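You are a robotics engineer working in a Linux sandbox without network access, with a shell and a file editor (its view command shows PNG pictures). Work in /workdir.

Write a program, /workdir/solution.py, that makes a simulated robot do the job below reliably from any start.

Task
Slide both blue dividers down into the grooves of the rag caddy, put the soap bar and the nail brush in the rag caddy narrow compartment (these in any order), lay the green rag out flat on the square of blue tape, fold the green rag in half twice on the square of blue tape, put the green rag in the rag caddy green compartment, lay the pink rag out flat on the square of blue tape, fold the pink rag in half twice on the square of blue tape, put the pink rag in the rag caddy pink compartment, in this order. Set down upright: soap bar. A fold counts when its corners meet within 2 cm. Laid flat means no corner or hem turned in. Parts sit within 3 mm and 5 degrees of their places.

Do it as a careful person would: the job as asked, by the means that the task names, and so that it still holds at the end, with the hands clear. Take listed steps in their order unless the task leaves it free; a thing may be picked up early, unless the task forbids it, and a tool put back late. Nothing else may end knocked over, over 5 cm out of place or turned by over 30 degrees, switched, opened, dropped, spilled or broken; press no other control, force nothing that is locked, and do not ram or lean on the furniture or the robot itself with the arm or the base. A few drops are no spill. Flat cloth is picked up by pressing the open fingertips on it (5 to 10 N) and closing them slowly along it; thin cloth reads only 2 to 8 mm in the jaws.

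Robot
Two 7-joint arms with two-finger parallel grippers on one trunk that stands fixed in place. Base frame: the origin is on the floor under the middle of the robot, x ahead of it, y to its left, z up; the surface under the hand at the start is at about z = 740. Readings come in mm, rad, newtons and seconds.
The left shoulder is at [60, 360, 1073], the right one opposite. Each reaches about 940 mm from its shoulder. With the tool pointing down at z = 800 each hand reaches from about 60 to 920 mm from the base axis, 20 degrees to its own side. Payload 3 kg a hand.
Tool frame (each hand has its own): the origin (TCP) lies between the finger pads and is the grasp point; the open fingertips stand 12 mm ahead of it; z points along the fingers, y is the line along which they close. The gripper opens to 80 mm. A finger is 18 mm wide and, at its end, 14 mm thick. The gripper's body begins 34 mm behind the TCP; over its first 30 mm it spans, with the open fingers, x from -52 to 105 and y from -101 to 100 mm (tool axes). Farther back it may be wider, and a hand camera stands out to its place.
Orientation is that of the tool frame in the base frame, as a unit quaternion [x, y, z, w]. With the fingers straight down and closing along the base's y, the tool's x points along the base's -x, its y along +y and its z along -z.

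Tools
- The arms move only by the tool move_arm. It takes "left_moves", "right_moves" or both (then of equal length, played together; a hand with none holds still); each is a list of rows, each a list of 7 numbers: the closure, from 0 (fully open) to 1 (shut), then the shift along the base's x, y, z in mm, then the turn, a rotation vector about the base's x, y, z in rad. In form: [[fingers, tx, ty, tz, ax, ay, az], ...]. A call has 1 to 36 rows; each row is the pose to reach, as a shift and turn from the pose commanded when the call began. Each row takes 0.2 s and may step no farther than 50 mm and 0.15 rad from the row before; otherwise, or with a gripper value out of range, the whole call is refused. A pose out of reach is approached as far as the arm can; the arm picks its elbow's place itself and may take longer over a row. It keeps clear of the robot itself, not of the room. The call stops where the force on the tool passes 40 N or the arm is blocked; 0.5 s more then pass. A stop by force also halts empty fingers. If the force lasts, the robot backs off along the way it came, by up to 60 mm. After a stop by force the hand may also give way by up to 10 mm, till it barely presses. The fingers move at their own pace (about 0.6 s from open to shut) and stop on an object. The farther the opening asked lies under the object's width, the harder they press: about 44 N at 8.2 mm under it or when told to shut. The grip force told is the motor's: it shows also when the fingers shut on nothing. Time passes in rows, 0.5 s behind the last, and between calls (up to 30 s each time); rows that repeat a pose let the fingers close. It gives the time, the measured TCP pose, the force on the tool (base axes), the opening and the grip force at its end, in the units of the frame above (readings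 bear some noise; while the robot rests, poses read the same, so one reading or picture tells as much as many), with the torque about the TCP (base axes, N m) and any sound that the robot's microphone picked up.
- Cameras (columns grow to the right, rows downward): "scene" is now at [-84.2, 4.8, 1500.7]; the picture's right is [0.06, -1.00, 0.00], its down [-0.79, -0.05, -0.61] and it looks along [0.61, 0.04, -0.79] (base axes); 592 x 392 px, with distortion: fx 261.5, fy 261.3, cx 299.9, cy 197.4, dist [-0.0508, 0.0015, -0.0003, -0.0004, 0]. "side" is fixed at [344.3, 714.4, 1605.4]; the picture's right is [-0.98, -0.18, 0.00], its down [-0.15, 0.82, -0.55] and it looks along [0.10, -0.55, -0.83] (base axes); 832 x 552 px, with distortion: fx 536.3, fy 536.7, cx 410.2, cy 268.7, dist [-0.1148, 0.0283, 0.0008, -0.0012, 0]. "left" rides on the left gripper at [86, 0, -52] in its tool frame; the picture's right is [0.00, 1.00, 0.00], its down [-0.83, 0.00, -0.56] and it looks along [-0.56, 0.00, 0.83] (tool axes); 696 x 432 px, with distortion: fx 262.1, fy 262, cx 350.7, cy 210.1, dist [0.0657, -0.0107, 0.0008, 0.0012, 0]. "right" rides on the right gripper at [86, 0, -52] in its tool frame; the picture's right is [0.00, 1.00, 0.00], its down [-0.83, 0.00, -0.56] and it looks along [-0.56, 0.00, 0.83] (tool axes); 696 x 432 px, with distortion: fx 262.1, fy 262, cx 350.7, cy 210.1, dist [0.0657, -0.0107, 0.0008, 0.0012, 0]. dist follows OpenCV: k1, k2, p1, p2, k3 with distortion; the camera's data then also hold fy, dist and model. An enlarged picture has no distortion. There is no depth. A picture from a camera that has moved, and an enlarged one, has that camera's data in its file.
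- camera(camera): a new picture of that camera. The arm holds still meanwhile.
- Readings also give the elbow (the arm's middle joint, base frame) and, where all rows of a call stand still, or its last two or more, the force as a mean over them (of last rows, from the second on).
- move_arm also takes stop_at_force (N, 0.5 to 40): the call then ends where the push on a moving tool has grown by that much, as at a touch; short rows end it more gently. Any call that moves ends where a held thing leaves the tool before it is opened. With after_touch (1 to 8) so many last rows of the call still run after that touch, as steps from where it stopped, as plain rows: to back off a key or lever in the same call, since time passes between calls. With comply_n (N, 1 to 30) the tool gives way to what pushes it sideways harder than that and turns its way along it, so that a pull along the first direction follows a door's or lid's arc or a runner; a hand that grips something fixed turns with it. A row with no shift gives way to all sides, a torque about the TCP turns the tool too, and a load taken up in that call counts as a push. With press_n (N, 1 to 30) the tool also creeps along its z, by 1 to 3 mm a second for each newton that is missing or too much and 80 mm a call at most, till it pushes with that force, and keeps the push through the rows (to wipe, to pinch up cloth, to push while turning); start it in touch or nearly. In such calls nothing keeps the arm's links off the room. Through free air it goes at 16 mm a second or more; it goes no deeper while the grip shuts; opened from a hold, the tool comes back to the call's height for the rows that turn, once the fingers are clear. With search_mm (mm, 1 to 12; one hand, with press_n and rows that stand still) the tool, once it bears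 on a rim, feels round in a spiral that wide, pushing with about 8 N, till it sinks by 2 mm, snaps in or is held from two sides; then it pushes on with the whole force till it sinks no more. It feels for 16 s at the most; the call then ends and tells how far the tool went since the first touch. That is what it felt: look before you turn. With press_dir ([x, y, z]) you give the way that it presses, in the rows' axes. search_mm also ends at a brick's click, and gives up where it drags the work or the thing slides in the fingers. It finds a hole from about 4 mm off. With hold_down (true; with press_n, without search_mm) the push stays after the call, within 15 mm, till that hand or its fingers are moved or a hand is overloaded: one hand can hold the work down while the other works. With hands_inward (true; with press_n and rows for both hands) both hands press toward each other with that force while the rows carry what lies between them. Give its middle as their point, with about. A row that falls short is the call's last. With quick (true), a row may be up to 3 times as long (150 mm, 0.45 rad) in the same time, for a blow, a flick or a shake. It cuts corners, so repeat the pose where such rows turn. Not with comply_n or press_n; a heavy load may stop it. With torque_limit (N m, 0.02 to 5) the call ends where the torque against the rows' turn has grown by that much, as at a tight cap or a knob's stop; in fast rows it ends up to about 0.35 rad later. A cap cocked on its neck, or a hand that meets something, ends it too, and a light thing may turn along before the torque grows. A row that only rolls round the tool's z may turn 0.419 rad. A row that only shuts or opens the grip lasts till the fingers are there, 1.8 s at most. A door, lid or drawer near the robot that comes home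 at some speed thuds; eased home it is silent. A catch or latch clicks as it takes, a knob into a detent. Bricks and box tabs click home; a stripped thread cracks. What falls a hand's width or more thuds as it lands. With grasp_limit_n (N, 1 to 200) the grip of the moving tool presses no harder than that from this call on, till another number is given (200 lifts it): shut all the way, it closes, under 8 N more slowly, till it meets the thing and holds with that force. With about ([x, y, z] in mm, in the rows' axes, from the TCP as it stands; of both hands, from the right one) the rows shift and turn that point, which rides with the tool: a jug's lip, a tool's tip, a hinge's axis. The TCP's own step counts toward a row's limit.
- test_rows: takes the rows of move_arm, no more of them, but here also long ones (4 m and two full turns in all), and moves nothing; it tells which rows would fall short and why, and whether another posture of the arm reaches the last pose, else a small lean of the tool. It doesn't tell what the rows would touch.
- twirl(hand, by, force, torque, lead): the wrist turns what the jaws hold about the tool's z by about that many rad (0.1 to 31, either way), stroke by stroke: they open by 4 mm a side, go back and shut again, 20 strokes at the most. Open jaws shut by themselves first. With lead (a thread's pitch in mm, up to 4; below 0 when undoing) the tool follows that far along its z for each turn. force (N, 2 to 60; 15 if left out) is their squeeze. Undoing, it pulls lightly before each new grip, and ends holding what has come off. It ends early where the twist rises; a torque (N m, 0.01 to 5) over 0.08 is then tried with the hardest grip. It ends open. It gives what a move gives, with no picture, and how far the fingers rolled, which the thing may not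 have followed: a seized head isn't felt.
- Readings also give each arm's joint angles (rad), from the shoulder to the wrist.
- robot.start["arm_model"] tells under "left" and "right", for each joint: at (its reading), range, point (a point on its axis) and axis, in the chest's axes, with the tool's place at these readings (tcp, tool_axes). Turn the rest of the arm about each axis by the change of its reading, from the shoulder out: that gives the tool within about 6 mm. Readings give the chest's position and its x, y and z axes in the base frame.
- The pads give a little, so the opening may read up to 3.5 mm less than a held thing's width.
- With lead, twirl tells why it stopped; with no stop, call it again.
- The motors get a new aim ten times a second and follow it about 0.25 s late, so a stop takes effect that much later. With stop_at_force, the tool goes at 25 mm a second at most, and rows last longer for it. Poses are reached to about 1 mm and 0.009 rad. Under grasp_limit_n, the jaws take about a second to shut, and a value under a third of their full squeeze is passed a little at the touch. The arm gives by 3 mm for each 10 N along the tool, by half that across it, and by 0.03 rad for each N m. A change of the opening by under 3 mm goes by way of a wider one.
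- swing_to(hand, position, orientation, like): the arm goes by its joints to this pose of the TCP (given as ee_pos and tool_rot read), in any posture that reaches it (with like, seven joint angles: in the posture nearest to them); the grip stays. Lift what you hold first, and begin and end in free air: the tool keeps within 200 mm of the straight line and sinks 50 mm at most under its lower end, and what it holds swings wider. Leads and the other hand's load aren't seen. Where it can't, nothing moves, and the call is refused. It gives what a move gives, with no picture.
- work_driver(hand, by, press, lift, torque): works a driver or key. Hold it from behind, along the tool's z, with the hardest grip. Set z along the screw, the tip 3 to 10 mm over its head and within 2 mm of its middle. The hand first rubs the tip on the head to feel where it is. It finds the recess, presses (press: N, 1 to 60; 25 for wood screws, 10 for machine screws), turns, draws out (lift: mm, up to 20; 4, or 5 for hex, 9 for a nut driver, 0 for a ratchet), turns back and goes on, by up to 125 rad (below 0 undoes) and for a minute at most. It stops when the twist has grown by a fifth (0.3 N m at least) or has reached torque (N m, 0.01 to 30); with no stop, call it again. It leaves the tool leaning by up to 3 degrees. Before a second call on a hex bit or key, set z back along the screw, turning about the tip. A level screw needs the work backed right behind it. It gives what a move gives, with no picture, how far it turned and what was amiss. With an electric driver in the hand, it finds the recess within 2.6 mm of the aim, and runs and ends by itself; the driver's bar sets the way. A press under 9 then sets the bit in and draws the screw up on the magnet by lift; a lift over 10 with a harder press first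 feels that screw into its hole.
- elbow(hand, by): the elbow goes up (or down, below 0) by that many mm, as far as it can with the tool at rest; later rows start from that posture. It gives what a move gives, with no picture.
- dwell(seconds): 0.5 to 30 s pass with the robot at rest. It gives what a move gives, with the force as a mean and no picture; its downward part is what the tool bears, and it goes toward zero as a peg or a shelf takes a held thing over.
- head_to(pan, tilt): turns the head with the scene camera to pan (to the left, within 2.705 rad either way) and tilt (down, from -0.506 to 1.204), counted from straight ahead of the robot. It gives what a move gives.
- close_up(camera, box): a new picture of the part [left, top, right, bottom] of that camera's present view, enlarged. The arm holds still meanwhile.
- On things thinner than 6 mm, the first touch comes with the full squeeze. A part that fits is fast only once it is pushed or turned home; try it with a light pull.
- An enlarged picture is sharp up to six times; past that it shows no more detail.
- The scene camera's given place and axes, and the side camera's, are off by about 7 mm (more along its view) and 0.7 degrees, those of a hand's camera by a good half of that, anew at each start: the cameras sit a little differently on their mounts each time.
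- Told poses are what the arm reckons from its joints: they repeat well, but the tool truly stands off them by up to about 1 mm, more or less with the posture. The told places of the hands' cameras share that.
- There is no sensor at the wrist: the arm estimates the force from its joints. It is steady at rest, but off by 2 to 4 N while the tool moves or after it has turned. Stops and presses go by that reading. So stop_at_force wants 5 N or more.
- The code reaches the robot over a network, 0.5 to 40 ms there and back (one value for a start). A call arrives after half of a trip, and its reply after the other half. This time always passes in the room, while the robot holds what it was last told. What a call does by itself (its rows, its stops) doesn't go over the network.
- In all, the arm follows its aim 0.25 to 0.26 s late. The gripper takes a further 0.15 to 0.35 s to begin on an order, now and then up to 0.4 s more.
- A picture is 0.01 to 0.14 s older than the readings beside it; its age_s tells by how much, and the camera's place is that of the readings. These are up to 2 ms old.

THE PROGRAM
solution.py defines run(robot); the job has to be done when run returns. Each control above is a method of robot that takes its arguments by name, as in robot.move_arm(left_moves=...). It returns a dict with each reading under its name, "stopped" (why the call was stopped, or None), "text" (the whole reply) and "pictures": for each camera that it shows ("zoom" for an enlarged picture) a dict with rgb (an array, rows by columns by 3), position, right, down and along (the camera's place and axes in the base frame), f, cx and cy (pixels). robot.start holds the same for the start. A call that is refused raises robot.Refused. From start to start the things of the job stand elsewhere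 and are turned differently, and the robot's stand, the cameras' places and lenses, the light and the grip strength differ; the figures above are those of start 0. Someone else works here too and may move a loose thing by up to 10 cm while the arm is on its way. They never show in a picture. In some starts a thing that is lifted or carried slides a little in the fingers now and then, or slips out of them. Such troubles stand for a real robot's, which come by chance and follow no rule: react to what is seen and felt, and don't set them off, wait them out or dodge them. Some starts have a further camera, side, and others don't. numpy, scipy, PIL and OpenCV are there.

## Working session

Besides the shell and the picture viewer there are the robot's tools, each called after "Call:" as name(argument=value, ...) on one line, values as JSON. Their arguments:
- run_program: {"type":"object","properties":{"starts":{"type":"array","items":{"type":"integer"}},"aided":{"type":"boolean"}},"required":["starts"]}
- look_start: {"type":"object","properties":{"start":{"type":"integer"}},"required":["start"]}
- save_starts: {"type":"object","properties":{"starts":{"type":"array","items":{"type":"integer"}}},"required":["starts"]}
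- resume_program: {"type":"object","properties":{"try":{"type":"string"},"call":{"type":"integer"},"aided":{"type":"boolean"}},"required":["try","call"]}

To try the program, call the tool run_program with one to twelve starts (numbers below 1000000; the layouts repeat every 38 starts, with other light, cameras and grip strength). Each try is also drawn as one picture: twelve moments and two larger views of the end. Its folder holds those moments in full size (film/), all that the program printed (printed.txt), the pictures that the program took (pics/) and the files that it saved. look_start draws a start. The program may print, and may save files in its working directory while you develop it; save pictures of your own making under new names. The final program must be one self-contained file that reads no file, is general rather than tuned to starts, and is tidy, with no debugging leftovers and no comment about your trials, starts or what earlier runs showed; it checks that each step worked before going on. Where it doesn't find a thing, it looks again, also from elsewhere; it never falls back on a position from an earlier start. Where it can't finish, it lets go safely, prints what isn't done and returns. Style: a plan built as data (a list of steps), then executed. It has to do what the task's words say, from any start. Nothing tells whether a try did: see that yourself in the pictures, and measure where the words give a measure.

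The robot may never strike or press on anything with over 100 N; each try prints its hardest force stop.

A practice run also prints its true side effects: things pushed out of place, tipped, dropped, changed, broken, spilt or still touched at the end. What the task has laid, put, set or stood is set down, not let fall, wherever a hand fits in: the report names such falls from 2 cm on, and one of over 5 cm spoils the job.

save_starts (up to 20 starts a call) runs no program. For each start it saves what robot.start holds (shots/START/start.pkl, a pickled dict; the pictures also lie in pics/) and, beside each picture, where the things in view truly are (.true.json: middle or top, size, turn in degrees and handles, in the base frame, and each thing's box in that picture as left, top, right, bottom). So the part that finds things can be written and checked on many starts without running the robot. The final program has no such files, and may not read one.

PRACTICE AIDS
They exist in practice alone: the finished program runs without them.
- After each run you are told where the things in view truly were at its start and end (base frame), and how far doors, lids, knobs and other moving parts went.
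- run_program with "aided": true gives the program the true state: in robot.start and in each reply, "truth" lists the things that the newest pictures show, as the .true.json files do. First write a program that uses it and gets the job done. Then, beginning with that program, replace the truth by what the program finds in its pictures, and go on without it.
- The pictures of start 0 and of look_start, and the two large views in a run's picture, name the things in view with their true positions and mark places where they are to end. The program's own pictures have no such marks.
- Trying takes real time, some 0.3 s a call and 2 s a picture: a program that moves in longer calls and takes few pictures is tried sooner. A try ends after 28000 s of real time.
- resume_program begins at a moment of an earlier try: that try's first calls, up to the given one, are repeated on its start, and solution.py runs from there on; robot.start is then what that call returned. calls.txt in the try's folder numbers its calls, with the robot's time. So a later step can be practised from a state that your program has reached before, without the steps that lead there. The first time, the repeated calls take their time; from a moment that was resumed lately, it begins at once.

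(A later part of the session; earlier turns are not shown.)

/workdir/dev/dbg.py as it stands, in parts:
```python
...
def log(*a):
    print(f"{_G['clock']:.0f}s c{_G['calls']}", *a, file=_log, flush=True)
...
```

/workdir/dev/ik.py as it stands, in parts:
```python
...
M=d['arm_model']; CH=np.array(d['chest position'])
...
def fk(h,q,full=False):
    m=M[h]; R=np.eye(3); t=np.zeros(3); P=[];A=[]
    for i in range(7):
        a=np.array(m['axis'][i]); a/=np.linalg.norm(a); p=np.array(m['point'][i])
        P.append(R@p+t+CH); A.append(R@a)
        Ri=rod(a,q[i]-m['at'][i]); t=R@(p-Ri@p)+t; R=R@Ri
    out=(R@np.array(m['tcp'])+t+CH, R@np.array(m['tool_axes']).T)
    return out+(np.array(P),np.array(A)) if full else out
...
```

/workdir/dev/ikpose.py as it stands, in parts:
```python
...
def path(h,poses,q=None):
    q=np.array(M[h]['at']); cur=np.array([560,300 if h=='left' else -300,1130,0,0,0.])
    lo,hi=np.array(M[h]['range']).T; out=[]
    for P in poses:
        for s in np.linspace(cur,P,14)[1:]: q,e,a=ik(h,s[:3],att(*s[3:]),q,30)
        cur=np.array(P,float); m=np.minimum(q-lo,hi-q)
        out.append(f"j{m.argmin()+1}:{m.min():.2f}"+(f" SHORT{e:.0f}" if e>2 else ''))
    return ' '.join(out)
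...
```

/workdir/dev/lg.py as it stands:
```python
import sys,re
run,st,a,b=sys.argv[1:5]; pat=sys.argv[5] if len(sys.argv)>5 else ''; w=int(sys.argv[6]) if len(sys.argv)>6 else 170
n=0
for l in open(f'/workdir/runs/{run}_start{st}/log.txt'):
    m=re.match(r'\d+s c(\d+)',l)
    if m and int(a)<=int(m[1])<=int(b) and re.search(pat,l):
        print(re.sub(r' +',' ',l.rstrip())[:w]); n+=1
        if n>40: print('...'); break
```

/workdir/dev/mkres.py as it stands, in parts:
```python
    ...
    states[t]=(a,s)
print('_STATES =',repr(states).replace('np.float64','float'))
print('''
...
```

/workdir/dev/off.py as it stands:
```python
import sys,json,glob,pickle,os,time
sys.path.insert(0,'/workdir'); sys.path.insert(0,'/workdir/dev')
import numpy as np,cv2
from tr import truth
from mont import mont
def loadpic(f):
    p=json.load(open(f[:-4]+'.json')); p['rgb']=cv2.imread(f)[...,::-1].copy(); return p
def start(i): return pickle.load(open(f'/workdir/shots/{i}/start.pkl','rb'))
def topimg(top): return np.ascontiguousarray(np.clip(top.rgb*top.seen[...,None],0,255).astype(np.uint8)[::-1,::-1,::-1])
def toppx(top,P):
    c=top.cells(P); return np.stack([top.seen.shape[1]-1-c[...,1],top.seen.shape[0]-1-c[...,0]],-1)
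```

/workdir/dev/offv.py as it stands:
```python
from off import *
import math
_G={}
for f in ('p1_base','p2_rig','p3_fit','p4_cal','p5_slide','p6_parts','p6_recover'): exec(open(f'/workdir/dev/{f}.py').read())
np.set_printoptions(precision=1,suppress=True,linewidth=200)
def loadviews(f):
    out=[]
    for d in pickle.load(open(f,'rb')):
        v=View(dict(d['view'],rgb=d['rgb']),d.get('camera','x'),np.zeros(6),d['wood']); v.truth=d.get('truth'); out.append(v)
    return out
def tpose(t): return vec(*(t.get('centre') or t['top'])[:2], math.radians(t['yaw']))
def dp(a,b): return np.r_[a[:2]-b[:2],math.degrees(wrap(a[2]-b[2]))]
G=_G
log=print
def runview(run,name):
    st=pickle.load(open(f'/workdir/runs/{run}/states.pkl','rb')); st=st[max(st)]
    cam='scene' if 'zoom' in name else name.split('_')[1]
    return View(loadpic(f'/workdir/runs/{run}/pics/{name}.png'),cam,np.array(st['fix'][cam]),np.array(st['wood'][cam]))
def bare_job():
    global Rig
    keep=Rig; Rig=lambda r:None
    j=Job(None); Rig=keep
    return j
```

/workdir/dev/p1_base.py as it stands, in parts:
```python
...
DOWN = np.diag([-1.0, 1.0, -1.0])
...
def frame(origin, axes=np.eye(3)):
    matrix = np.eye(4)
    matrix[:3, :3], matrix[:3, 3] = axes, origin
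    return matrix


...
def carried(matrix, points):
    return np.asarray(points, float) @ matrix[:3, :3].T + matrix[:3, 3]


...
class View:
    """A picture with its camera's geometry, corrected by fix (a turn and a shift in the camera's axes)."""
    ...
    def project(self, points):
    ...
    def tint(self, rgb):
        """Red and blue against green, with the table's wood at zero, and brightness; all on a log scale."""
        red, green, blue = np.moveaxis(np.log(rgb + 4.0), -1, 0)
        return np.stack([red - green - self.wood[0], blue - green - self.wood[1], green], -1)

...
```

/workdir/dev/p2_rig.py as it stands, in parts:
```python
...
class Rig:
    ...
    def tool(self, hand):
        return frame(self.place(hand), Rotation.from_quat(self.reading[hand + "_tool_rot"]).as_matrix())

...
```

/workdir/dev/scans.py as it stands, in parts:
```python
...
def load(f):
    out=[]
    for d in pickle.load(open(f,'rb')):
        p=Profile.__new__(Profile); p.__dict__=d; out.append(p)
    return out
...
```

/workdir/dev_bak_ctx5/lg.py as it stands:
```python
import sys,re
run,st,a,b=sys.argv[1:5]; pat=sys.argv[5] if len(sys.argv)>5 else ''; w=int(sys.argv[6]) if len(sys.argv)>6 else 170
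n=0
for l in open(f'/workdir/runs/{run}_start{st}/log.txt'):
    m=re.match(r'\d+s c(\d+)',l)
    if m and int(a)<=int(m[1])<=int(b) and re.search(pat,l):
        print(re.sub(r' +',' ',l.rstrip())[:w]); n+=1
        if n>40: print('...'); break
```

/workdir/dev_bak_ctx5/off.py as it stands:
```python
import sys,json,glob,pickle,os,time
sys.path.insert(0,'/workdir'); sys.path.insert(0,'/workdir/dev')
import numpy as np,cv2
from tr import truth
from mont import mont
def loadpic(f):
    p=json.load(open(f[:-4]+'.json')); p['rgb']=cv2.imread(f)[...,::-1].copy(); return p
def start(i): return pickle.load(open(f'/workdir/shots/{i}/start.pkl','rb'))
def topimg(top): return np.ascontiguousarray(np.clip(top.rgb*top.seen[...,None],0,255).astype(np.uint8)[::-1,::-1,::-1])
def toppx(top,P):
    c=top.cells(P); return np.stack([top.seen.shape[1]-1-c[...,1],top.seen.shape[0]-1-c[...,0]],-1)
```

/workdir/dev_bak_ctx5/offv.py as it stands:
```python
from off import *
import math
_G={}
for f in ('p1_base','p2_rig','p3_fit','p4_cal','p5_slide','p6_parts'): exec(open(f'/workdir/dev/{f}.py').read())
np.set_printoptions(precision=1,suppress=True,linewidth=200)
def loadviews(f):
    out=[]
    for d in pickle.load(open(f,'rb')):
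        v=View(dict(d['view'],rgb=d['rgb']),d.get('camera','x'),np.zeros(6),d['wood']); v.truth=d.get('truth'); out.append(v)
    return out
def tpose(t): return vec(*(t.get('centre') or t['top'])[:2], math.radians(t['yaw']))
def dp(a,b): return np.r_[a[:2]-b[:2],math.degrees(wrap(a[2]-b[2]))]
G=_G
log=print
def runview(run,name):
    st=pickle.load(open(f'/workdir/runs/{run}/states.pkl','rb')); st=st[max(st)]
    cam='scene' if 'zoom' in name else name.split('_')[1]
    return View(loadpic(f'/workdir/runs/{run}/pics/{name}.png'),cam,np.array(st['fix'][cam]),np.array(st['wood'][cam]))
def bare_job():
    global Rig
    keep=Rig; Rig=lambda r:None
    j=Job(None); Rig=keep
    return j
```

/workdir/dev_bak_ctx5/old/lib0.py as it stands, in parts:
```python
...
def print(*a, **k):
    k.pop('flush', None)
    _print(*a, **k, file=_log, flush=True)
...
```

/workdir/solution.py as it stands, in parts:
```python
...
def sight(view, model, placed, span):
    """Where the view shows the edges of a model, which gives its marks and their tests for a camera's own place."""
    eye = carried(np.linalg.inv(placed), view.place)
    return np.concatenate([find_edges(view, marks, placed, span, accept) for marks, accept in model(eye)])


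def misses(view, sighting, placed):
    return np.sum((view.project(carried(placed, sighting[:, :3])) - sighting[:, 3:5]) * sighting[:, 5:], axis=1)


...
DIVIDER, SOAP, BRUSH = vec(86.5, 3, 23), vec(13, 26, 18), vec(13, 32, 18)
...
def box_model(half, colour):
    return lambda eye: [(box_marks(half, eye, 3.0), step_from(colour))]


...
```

```bash
cd /workdir/dev; cat >> offv.py <<'EOF'
import glob, os
def picname(run, call):
    calls=[l.split() for l in open(f'/workdir/runs/{run}/calls.txt') if l[0].isdigit()]
    k=[int(c[0]) for c in calls if c[3] in ('camera','close_up')].index(call)
    fs=[os.path.basename(f)[:-4] for f in sorted(glob.glob(f'/workdir/runs/{run}/pics/*.png'), key=lambda f:int(os.path.basename(f).split('_')[0])) if not os.path.basename(f).startswith('000')]
    return fs[k]
def callview(run, call):
    name=picname(run, call)
    sts=pickle.load(open(f'/workdir/runs/{run}/states.pkl','rb')); st=sts[min([k for k in sts if k>=call] or [max(sts)])]
    cam='scene' if 'zoom' in name else name.split('_')[1]
    v=View(loadpic(f'/workdir/runs/{run}/pics/{name}.png'),cam,np.array(st['fix'][cam]),np.array(st['wood'][cam])); v.name=name; v.state=st
    return v
EOF
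python3 - <<'EOF'
from offv import *
ims=[]
for s,c in ((14,113),(6,64),(5,64),(12,135),(0,52),(9,103)):
    v=callview(f'041_start{s}',c); print(v.name, end=' ')
    ims.append(cv2.resize(v.rgb[:,250:450,::-1].astype(np.uint8),None,fx=1.3,fy=1.3))
cv2.imwrite('/tmp/a.png',np.hstack(ims))
EOF
ls /workdir/runs/041_start14/pics | head -8
```

```text
139_left 079_left 079_left 164_left 062_left 126_left 000_left.json
000_left.png
000_right.json
000_right.png
000_scene.json
000_scene.png
000_side.json
000_side.png
```

View /tmp/a.png

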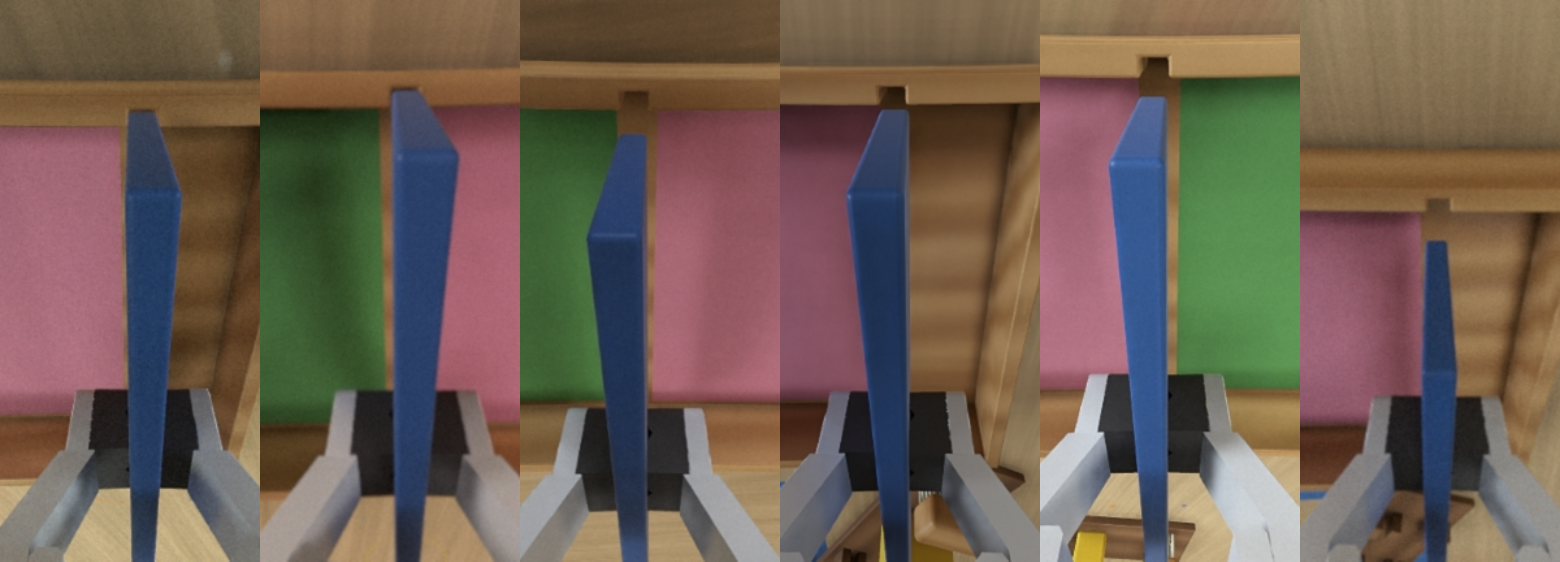

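```bash
cd /workdir/dev; grep -H "in jaws" ../runs/*_start8/log.txt ../runs/03*_start2/log.txt ../runs/03*_start3/log.txt 2>/dev/null | sed -E 's/ +/ /g; s/.*runs.//; s/log.txt:[0-9]+s//' | cut -c1-170 | head -20; ls ../shots; cat > t_jaws.py <<'EOF'
from offv import *
def toolof(s, v):
    st=pickle.load(open(f'/workdir/shots/{s}/start.pkl','rb'))
    T0=frame(st['left_ee_pos'],Rotation.from_quat(st['left_tool_rot']).as_matrix())
    v0=View(st['pictures']['left'],'left',np.zeros(6))
    cam=np.linalg.inv(T0)@frame(v0.told_place,v0.told_axes.T)
    return frame(v.told_place,v.told_axes.T)@np.linalg.inv(cam)
if __name__=='__main__':
  ims=[]
  for s,c in ((14,113),(6,64),(5,64),(12,135),(0,52),(15,52)):
    v=callview(f'041_start{s}',c); tool=toolof(s,v)
    within=np.linalg.inv(frame((-16,0,10),DOWN))
    model=box_model(DIVIDER-(0,0.15,0.5),'blue')
    sg=sight(v,model,tool@within,3)
    m=misses(v,sg,tool@within)
    im=cv2.resize(v.rgb[...,::-1].astype(np.uint8),None,fx=3,fy=3,interpolation=cv2.INTER_CUBIC)
    for p in v.project(carried(tool@within,model(carried(np.linalg.inv(tool@within),v.place))[0][0][:,0])): cv2.circle(im,tuple(np.rint(p*3+1).astype(int).tolist()),1,(0,0,255),-1)
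    for p in sg[:,3:5]: cv2.circle(im,tuple(np.rint(p*3+1).astype(int).tolist()),1,(0,255,255),-1)
    ims.append(im[150:900,930:1190])
  cv2.imwrite('/tmp/a.png',np.hstack(ims))
EOF
python3 t_jaws.py
```

```text
033_start8/ c55 in jaws doubt 2.49 [127, 127, 127] [-14.9 -0.3 28.9] [-0. 2.4 -0.1] divider (151, 156, 0.12) [467.3 411.6 823.1] tilt 2.1 err [ 0.3 -0.4 1.1] true tilt 2
033_start8/ c57 in jaws doubt 2.46 [128, 128, 129] [-15. -0.2 28.7] [-0.1 2.4 -0.1] divider (151, 156, 0.1) [467.6 412. 813.4] tilt 0.1 err [-0.4 0. 0.4] true tilt 0
033_start8/ c63 in jaws doubt 2.98 [82, 27, 82] [-23. -0.2 29.8] [-0.1 4. 0. ] divider (125, 145, 0.41) [473.2 413.7 769.3] tilt 1.5 err [8.2 1.7 0.3] true tilt 0
033_start8/ c75 in jaws doubt 3.17 [92, 92, 92] [-15.2 -0.2 9.7] [-0. 0.6 -0.1] divider (108, 108, 0.16) [507.6 243.3 842.4] tilt 0.8 err [-0.4 -0.7 1.4] true tilt 0
033_start8/ c77 in jaws doubt 3.14 [94, 92, 94] [-15.2 -0.1 9.3] [-0. 0.5 0.1] divider (108, 108, 0.13) [506.5 243.4 813.1] tilt 0.5 err [-0.5 -0.6 1.1] true tilt 1
033_start8/ c83 in jaws doubt 5.58 [57, 69, 38] [-15.3 -0.3 8.4] [-0. 0.6 -0.1] divider (70, 86, 0.45) [506.4 242.7 771. ] tilt 0.3 err [ 0.4 -0.3 2. ] true tilt 0
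0
1
10
11
12
13
14
15
16
17
18
19
2
3
4
5
6
7
8
9
```

View /tmp/a.png

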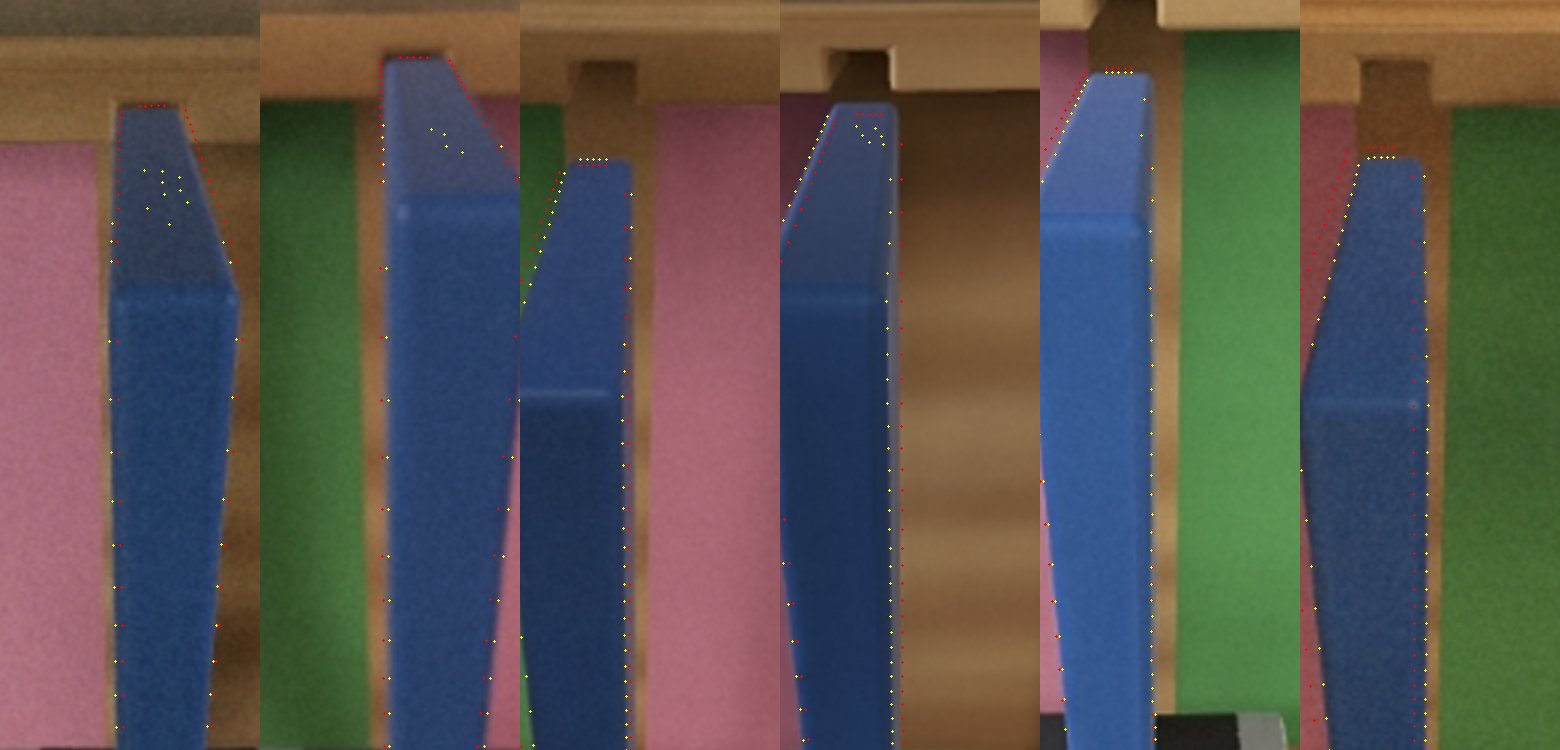

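```bash
cd /workdir/dev; python3 - <<'EOF'
from offv import *
for s,c,px in ((14,113,(360,95)),(14,113,(360,115)),(6,64,(368,85)),(6,64,(375,100)),(12,135,(340,92)),(0,52,(338,85))):
    v=callview(f'041_start{s}',c); print(s, v.tint(v.rgb[px[1]-1:px[1]+2,px[0]-1:px[0]+2].mean((0,1))).round(2).tolist(), 'finger', v.tint(v.rgb[395:400,275:280].mean((0,1))).round(2).tolist(), v.tint(v.rgb[330:335,325:330].mean((0,1))).round(2).tolist())
a=callview('041_start9',133); b=callview('041_start13',37); c=callview('041_start13',38); d=callview('041_start13',35); e=callview('041_start15',113)
f=lambda v: cv2.resize(v.rgb[...,::-1].astype(np.uint8),(592,392))
cv2.imwrite('/tmp/a.png',np.vstack([np.hstack([f(a),f(c)]),np.hstack([f(d),f(e)])]))
EOF
```

```text
14 [-0.22, 0.54, 4.24] finger [-0.09, 0.24, 4.91] [0.04, 0.29, 3.52]
14 [-0.27, 0.58, 4.19] finger [-0.09, 0.24, 4.91] [0.04, 0.29, 3.52]
6 [-0.25, 0.58, 4.35] finger [-0.13, 0.26, 5.08] [-0.1, 0.29, 3.69]
6 [-0.28, 0.61, 4.34] finger [-0.13, 0.26, 5.08] [-0.1, 0.29, 3.69]
12 [-0.27, 0.6, 4.3] finger [-0.15, 0.36, 4.63] [-0.6, 0.78, 4.07]
0 [-0.33, 0.65, 4.66] finger [-0.14, 0.3, 5.05] [-0.58, 0.76, 4.52]
```

View /tmp/a.png

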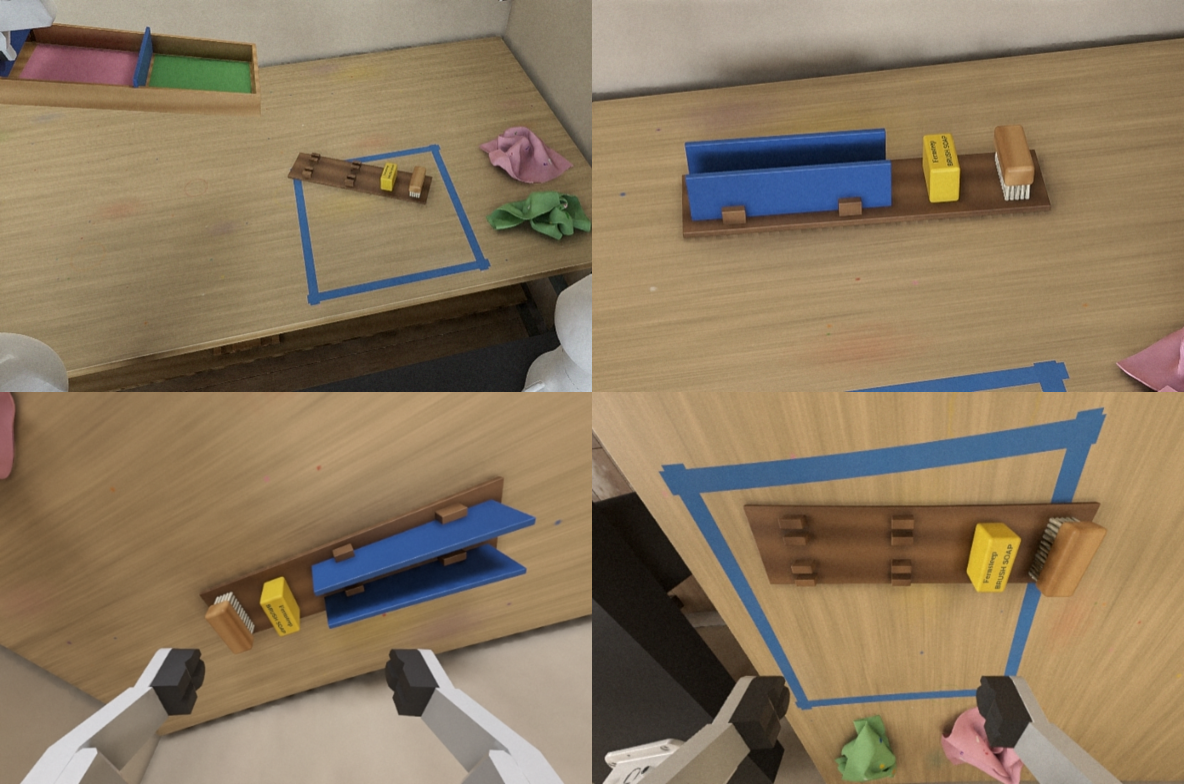

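```bash
cd /workdir/runs; python3 ../dev/lg.py 041 0 108 152 "seize|on board|DELIB|STOP|survey|missed" 150;  python3 ../dev/lg.py 041 10 158 180 "seize|on board|DELIB|STOP|survey|missed" 150; python3 - <<'EOF'
import cv2,glob,numpy as np
fs=[sorted(glob.glob('041_start0/d*found.jpg'))[2],sorted(glob.glob('041_start10/d*found.jpg'))[2],sorted(glob.glob('041_start3/d*found.jpg'))[0],sorted(glob.glob('041_start9/d*found.jpg'))[0]]
ims=[cv2.resize(cv2.imread(f),None,fx=0.72,fy=0.72) for f in fs]
cv2.imwrite('/tmp/a.png',np.vstack([np.hstack(ims[:2]),np.hstack(ims[2:])]))
EOF
```

```text
186s c111 seize divider short -0.2 | l p[510.3 15.3 971.8] y-1.2 F[-2.7 -3.5 2.5] w5.8
190s c113 STOP in row 5 (right hand): the arm was blocked (upper arm on something
192s c114 STOP in row 3 (right hand): the arm was blocked (upper arm on something
223s c132 on board nail brush (188, 198, 0.38) [736.2 106.6 764. ] tilt 0.0 err [-0.8 0.6 0. ] true tilt 0
231s c135 seize nail brush short 0.6 | l p[736.4 106.1 772.2] y15.7 F[0.3 0.7 2. ] w63.4
235s c138 DELIBERATE nail brush 0.5
239s c142 survey score 0.69 doubt 0.64 rag caddy (274, 283, 0.16) [-2.2 -0.1 0.2] [-3.6 0.4 0. ]
239s c143 survey score 0.81 doubt 1.13 divider board (219, 233, 0.14) [-2.4 0.5 0.1] [-15.6 0.4 0. ]
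309s c160 on board nail brush (167, 187, 0.4) [682.4 92.6 764. ] tilt 0.0 err [0.4 1.6 0. ] true tilt 0
317s c163 seize nail brush short -0.3 | l p[682.2 92.5 771.7] y-102.3 F[ 0.8 1.1 -0.2] w63.5
324s c166 DELIBERATE nail brush 0.8
328s c170 survey score 0.74 doubt 1.15 rag caddy (284, 316, 0.47) [-0.5 1.9 -0.5] [-8.2 7.9 -2. ]
328s c171 survey score 0.87 doubt 0.92 divider board (228, 231, 0.38) [-1.1 1. -0.1] [-15.2 3.9 2. ]
```

View /tmp/a.png

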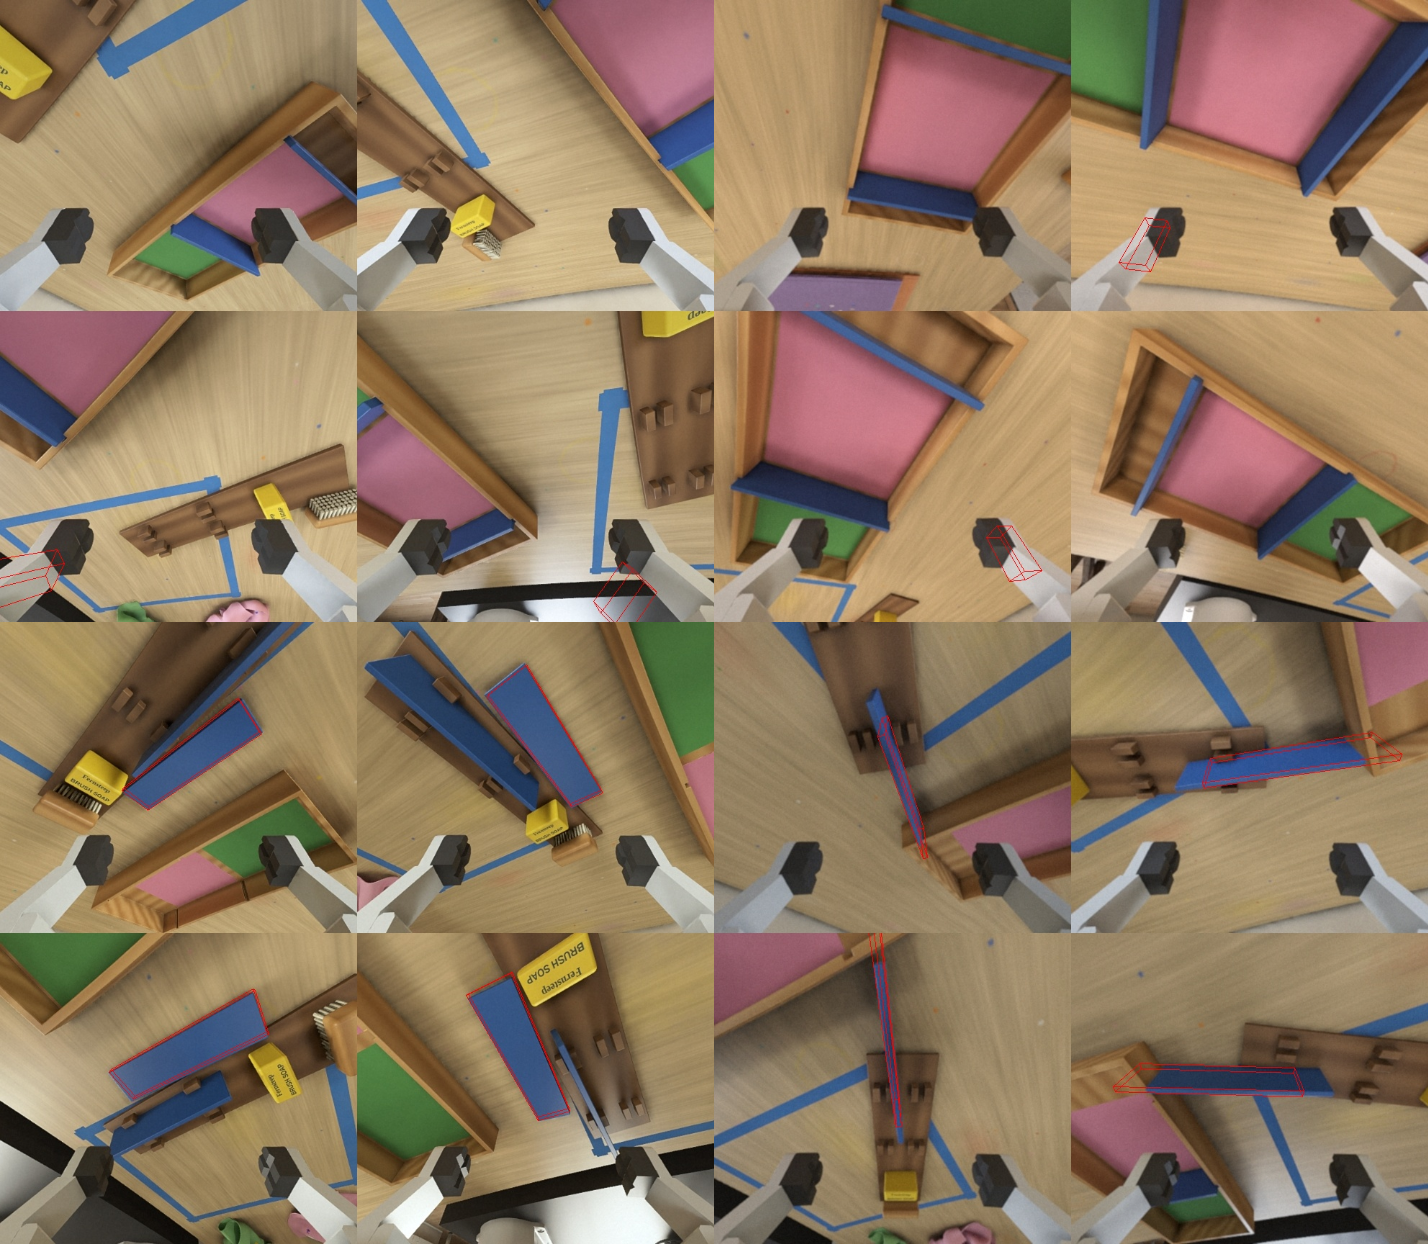

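```bash
cd /workdir/dev; python3 lg.py 041 7 96 101 "" 260 | sed 's/np.float64//g'; python3 lg.py 041 0 101 116 "" 200 | sed 's/np.float64//g'; python3 lg.py 041 15 83 97 "" 200 | sed 's/np.float64//g'; cat ik.py | head -50
```

```text
160s c96 FOUND divider 0.93 [381.8 -1.4 743.3] up [0.0, 1.0, 0.01] yaw -138 err [-0.2 0.6 0.3] true yaw 41.0 tilt 90
160s c96 RECOVER divider right upright False plain False ([0.73, -0.45, 0.01], (68.0))
180s c100 TEXT right hand out of reach, approached as far as the arm can: row 3 (row 3: joint 6 at its end (1 is at the shoulder); short by 10.0 mm and 0.0 rad)
180s c100 missed 37.3
150s c101 FOUND divider 0.8 [536.4 73.7 756.9] up [0.0, -0.99, -0.12] yaw 16 err [-3.6 -2.3 -6.1] true yaw 16.0 tilt 90
150s c101 RECOVER divider right upright False plain False ([0.28, -0.45, -0.12], (68.0))
171s c106 seize divider short 0.1 | r p[471.1 56.2 769.4] y15.8 F[-0.2 -1.4 3.7] w44.6
186s c111 seize divider short -0.2 | l p[510.3 15.3 971.8] y-1.2 F[-2.7 -3.5 2.5] w5.8
190s c113 STOP in row 5 (right hand): the arm was blocked (upper arm on something
190s c113 TEXT the right upper arm leant on something, up to 67 N
192s c114 STOP in row 3 (right hand): the arm was blocked (upper arm on something
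192s c114 TEXT the right upper arm leant on something, up to 60 N
121s c83 FOUND divider 0.93 [617.9 295.3 766.5] up [-0.21, 0.98, -0.01] yaw 16 err [-3.1 0.3 -3.5] true yaw 16.0 tilt 92
121s c83 RECOVER divider right upright False plain False ([0.27, -0.24, 0.01], (68.0))
139s c87 seize divider short 0.3 | r p[557.1 277.8 792.9] y15.9 F[-1.2 -0.9 0.8] w45.2
154s c92 seize divider short 0.1 | l p[510.1 15. 971.4] y-1.3 F[-0.5 -2.6 1.1] w5.9
158s c95 STOP in row 3 (right hand): the arm was blocked (forearm on something ou
158s c95 TEXT the right forearm leant on something, up to 127 N
import pickle,numpy as np,math
from scipy.spatial.transform import Rotation as Rot
from scipy.optimize import least_squares
d=pickle.load(open('/workdir/shots/0/start.pkl','rb'))
M=d['arm_model']; CH=np.array(d['chest position'])
def rod(a,t):
    K=np.array([[0,-a[2],a[1]],[a[2],0,-a[0]],[-a[1],a[0],0]]); return np.eye(3)+math.sin(t)*K+(1-math.cos(t))*K@K
def fk(h,q,full=False):
    m=M[h]; R=np.eye(3); t=np.zeros(3); P=[];A=[]
    for i in range(7):
        a=np.array(m['axis'][i]); a/=np.linalg.norm(a); p=np.array(m['point'][i])
        P.append(R@p+t+CH); A.append(R@a)
        Ri=rod(a,q[i]-m['at'][i]); t=R@(p-Ri@p)+t; R=R@Ri
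    out=(R@np.array(m['tcp'])+t+CH, R@np.array(m['tool_axes']).T)
    return out+(np.array(P),np.array(A)) if full else out
def ik(h,p,R,q0=None,n=80):
    lo,hi=np.array(M[h]['range']).T
    q=np.array(M[h]['at'] if q0 is None else q0,float)
    for it in range(n):
        pp,RR,P,A=fk(h,q,True)
        e=np.r_[(p-pp)/300,Rot.from_matrix(R@RR.T).as_rotvec()]
        if np.abs(e).max()<1e-3: break
        J=np.vstack([np.cross(A,pp-P).T/300,A.T])
        for _ in range(3):
            dq=J.T@np.linalg.solve(J@J.T+1e-3*np.eye(6),e)
            bad=((q<=lo+1e-6)&(dq<0))|((q>=hi-1e-6)&(dq>0))
            if not bad.any(): break
            J[:,bad]=0
        q=np.clip(q+dq*min(1,0.3/np.abs(dq).max()),lo,hi)
    return q,np.linalg.norm(p-pp),np.linalg.norm(e[3:])
if __name__=='__main__':
    D=np.diag([-1.,1,-1])
    for z in (752,800,900,1050,1150,1250):
        ok=[]
        for r in range(140,900,10):
            p=np.array([60+r*0.94,-360+r*0.342,z]); q,e,a=ik('right',p,D)
            if e<1 and a<0.01: ok.append(r)
        print(z,min(ok),max(ok))
    for r in (200,220,240,260,280,300):
        q,e,a=ik('right',np.array([60+r*0.94,-360+r*0.342,752]),D); print(r,q.round(2),round(e,1),round(a,3))
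    for tilt in (0,10,20,30,45):
        R=Rot.from_rotvec([0,-math.radians(tilt),0]).as_matrix()@D
        ok=[r for r in range(700,1000,5) if ik('right',np.array([60+r,-360,780]),R)[1]<1]
        print('tilt',tilt,max(ok))
```

```bash
cd /workdir/dev; python3 - <<'EOF'
from ik import *
np.set_printoptions(precision=2,suppress=True,linewidth=200)
for h in ('right',):
    for k in ('range','axis','point','at'): print(k,np.array(M[h][k]).round(2).tolist())
    print(M[h]['tcp'])
EOF
grep -h "leant" /workdir/runs/*/log.txt | sed -E 's/^[0-9]+s c[0-9]+ +//' | sort | uniq -c | sort -rn | head -20; grep -l "leant" /workdir/runs/*/log.txt
```

```text
range [[-2.86, 2.86], [-1.73, 1.73], [-2.86, 2.86], [0.1, 3.04], [-2.86, 2.86], [-0.58, 3.12], [-3.65, 2.08]]
axis [[0.0, 0.0, 1.0], [-0.23, 0.97, 0.0], [-0.18, -0.04, 0.98], [-0.31, 0.95, -0.02], [0.84, 0.27, -0.48], [-0.31, 0.95, 0.0], [0.0, 0.0, -1.0]]
point [[60.0, -360.0, 0.0], [60.0, -360.0, 0.0], [2.5, -373.6, 310.4], [79.3, -347.8, 325.8], [437.4, -231.0, 214.5], [437.4, -231.0, 214.5], [521.3, -204.0, 107.6]]
at [0.23, -0.19, 0.09, 2.26, 0.02, 1.07, 0.31]
[521.4, -204.0, 7.6]
      4 TEXT the right forearm leant on something, up to 14 N
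      4 TEXT left hand out of reach, approached as far as the arm can: row 1 (row 1: joint 2, 4 at its end (1 is at the shoulder); short by 6.0 mm and 0.07 rad) | the left upper arm leant on something, up to 7 N
      3 TEXT the right forearm leant on something, up to 45 N
      3 TEXT the right forearm leant on something, up to 35 N
      3 TEXT the left upper arm leant on something, up to 7 N
      2 TEXT the right forearm leant on something, up to 59 N
      2 TEXT the right forearm leant on something, up to 33 N
      2 TEXT the right forearm leant on something, up to 13 N
      1 [84s c70 r100]    TEXT the right wrist leant on something, up to 30 N
      1 [82s c69 r98]    TEXT the right wrist leant on something, up to 13 N
      1 [81s c69 r93]    TEXT the right wrist leant on something, up to 4 N
      1 [81s c66 r96]    TEXT the right wrist leant on something, up to 30 N
      1 [80s c66 r91]    TEXT the right wrist leant on something, up to 28 N
      1 [80s c64 r94]    TEXT the right wrist leant on something, up to 13 N
      1 [78s c64 r89]    TEXT the right wrist leant on something, up to 26 N
      1 [78s c62 r91]    TEXT the right wrist leant on something, up to 5 N
      1 [78s c62 r87]    TEXT the right wrist leant on something, up to 22 N
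      1 [77s c60 r89]    TEXT the right wrist leant on something, up to 16 N
      1 [76s c60 r84]    TEXT the right wrist leant on something, up to 31 N
      1 [19s c15 r23]    TEXT the right forearm leant on something, up to 19 N | hardest press of base, trunk or arm so far: 95 N | stops so far: 2
/workdir/runs/005_start13/log.txt
/workdir/runs/006_start6/log.txt
/workdir/runs/006_start7/log.txt
/workdir/runs/036_start0/log.txt
/workdir/runs/036_start10/log.txt
/workdir/runs/036_start2/log.txt
/workdir/runs/036_start3/log.txt
/workdir/runs/036_start4/log.txt
/workdir/runs/036_start6/log.txt
/workdir/runs/036_start7/log.txt
/workdir/runs/041_start0/log.txt
/workdir/runs/041_start15/log.txt
/workdir/runs/041_start9/log.txt
```

```bash
cd /workdir/dev; cat > t_dls.py <<'EOF'
from ik import *
import re,glob
np.set_printoptions(precision=2,suppress=True,linewidth=200)
def follow(h,q,q1,n=12,k=0.0,home=None):
    p0,R0=fk(h,q); p1,R1=fk(h,q1); w=Rot.from_matrix(R1@R0.T).as_rotvec(); q=np.array(q)
    for s in np.linspace(0,1,n+1)[1:]:
        p=p0+s*(p1-p0); R=Rot.from_rotvec(w*s).as_matrix()@R0
        for it in range(3):
            pp,RR,P,A=fk(h,q,True)
            e=np.r_[(p-pp)/1000,Rot.from_matrix(R@RR.T).as_rotvec()]
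            J=np.vstack([np.cross(A,pp-P).T/1000,A.T]); Jp=np.linalg.pinv(J)
            q=q+Jp@e+(np.eye(7)-Jp@J)@(k*(home-q) if k else np.zeros(7))
    return q,fk(h,q,True)[2][3]
for s in (2,6,12,14):
    rows=[(m[1],eval(m[2]),eval(m[3])) for l in open(f'/workdir/runs/041_start{s}/log.txt') if (m:=re.search(r'probe (\w+) .*elbow (\[.*?\]) (\[.*?\])',l))]
    for a,b in zip(rows,rows[1:]):
        if a[0]==b[0] and s in (2,12):
            q,e=follow(a[0],np.array(a[2]),np.array(b[2])); print(s,a[0],'pred',q,e.round(),'true',np.array(b[2]),b[1])
EOF
python3 t_dls.py; for s in 0 10 2 3 4 6 7; do grep -B2 -m1 "leant" ../runs/036_start$s/log.txt | cut -c1-130; done
```

```text
2 right pred [ 0.55 -0.4  -0.46  2.55  0.42  0.52 -1.03] [  33. -420. 1393.] true [ 0.55 -0.4  -0.46  2.55  0.42  0.52 -1.03] [31.9, -419.9, 1393.0]
2 right pred [ 0.97 -0.45 -0.87  2.56  0.86  0.6  -1.77] [  62. -469. 1381.] true [ 0.97 -0.45 -0.87  2.56  0.86  0.6  -1.77] [62.2, -469.0, 1380.9]
2 right pred [ 1.44 -0.34 -1.41  2.43  1.06  1.06 -2.24] [ 129. -462. 1375.] true [ 1.44 -0.33 -1.41  2.43  1.06  1.06 -2.24] [129.1, -460.1, 1375.9]
2 left pred [ 0.82 -0.48 -0.74  2.56  0.15  0.49 -0.84] [  37.  466. 1381.] true [ 0.81 -0.48 -0.73  2.56  0.16  0.49 -0.85] [37.1, 463.9, 1381.8]
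2 left pred [ 1.25 -0.72 -1.15  2.61  0.34  0.43 -1.39] [  75.  557. 1333.] true [ 1.25 -0.72 -1.15  2.61  0.34  0.43 -1.4 ] [75.1, 555.7, 1333.8]
2 left pred [ 1.56 -1.01 -1.48  2.51  0.32  0.65 -1.75] [ 138.  625. 1248.] true [ 1.56 -1.01 -1.48  2.51  0.32  0.65 -1.75] [137.9, 625.0, 1247.1]
12 right pred [ 0.28 -0.36 -0.2   2.54  0.61  0.57 -1.17] [  29. -386. 1397.] true [ 0.25 -0.36 -0.17  2.54  0.63  0.57 -1.18] [29.0, -382.0, 1397.1]
12 right pred [ 0.48 -0.3  -0.42  2.53  1.09  0.77 -1.9 ] [  56. -400. 1397.] true [ 0.48 -0.3  -0.42  2.53  1.09  0.77 -1.9 ] [56.0, -400.0, 1397.0]
12 right pred [ 0.54 -0.05 -0.57  2.41  1.26  1.31 -2.34] [ 129. -371. 1392.] true [ 0.54 -0.05 -0.57  2.41  1.26  1.31 -2.34] [129.0, -371.1, 1392.0]
12 left pred [ 0.   -0.35  0.06  2.52  0.74  0.63 -1.25] [  29.  355. 1398.] true [ 0.01 -0.35  0.06  2.52  0.73  0.62 -1.25] [29.1, 355.9, 1397.8]
12 left pred [ 0.18 -0.27 -0.14  2.52  1.16  0.84 -1.95] [  55.  372. 1399.] true [ 0.15 -0.27 -0.11  2.52  1.17  0.85 -1.95] [55.2, 369.9, 1399.0]
12 left pred [ 0.17 -0.04 -0.21  2.41  1.27  1.33 -2.34] [ 130.  365. 1392.] true [ 0.17 -0.04 -0.21  2.41  1.27  1.33 -2.34] [130.1, 364.8, 1392.1]
435s c221 pinched | l p[717.1 121.7 753.6] y-113.6 F[ 3.4 -2.4  5.6] w2.9
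445s c224    STOP in row 11 (right hand): the arm was blocked (forearm on something o
445s c224    TEXT the right forearm leant on something, up to 30 N
483s c281 pinched | l p[614.1  85.2 752.4] y-126.1 F[-0.3  0.5 -0.8] w2.7
492s c284    STOP in row 7 (right hand): the arm was blocked (forearm on something ou
492s c284    TEXT the right forearm leant on something, up to 18 N
86s c48 pinched | l p[ 343.4 -331.4  754.5] y-107.4 F[-0.7 -3.2  4.6] w4.2
98s c51    STOP in row 12 (right hand): the arm was blocked (forearm on something o
98s c51    TEXT the right forearm leant on something, up to 59 N
76s c38 pinched | l p[ 339.1 -309.8  755.4] y-23.5 F[-0.7 -2.5  3.2] w3.4
88s c41    STOP in row 15 (right hand): the arm was blocked (forearm on something o
88s c41    TEXT the right forearm leant on something, up to 31 N
914s c501 pinched | l p[713.9  75.7 752.2] y-119.1 F[0.9 2.  1.7] w2.7
926s c504    STOP in row 13 (right hand): the arm was blocked (forearm on something o
926s c504    TEXT the right forearm leant on something, up to 45 N
671s c392 TOOK left w 2.2 miss [-0.   3.1] off [0.4 0.3 0.3] corners at [ 82  93 122 306]
677s c395    STOP in row 5 (right hand): the arm was blocked (forearm on something ou
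677s c395    TEXT the right forearm leant on something, up to 35 N
78s c47 pinched | l p[ 325.7 -306.9  754.2] y-104.3 F[1.8 1.7 3.9] w3.8
90s c50    STOP in row 15 (right hand): the arm was blocked; the commanded pose is 
90s c50    TEXT the right forearm leant on something, up to 19 N
```

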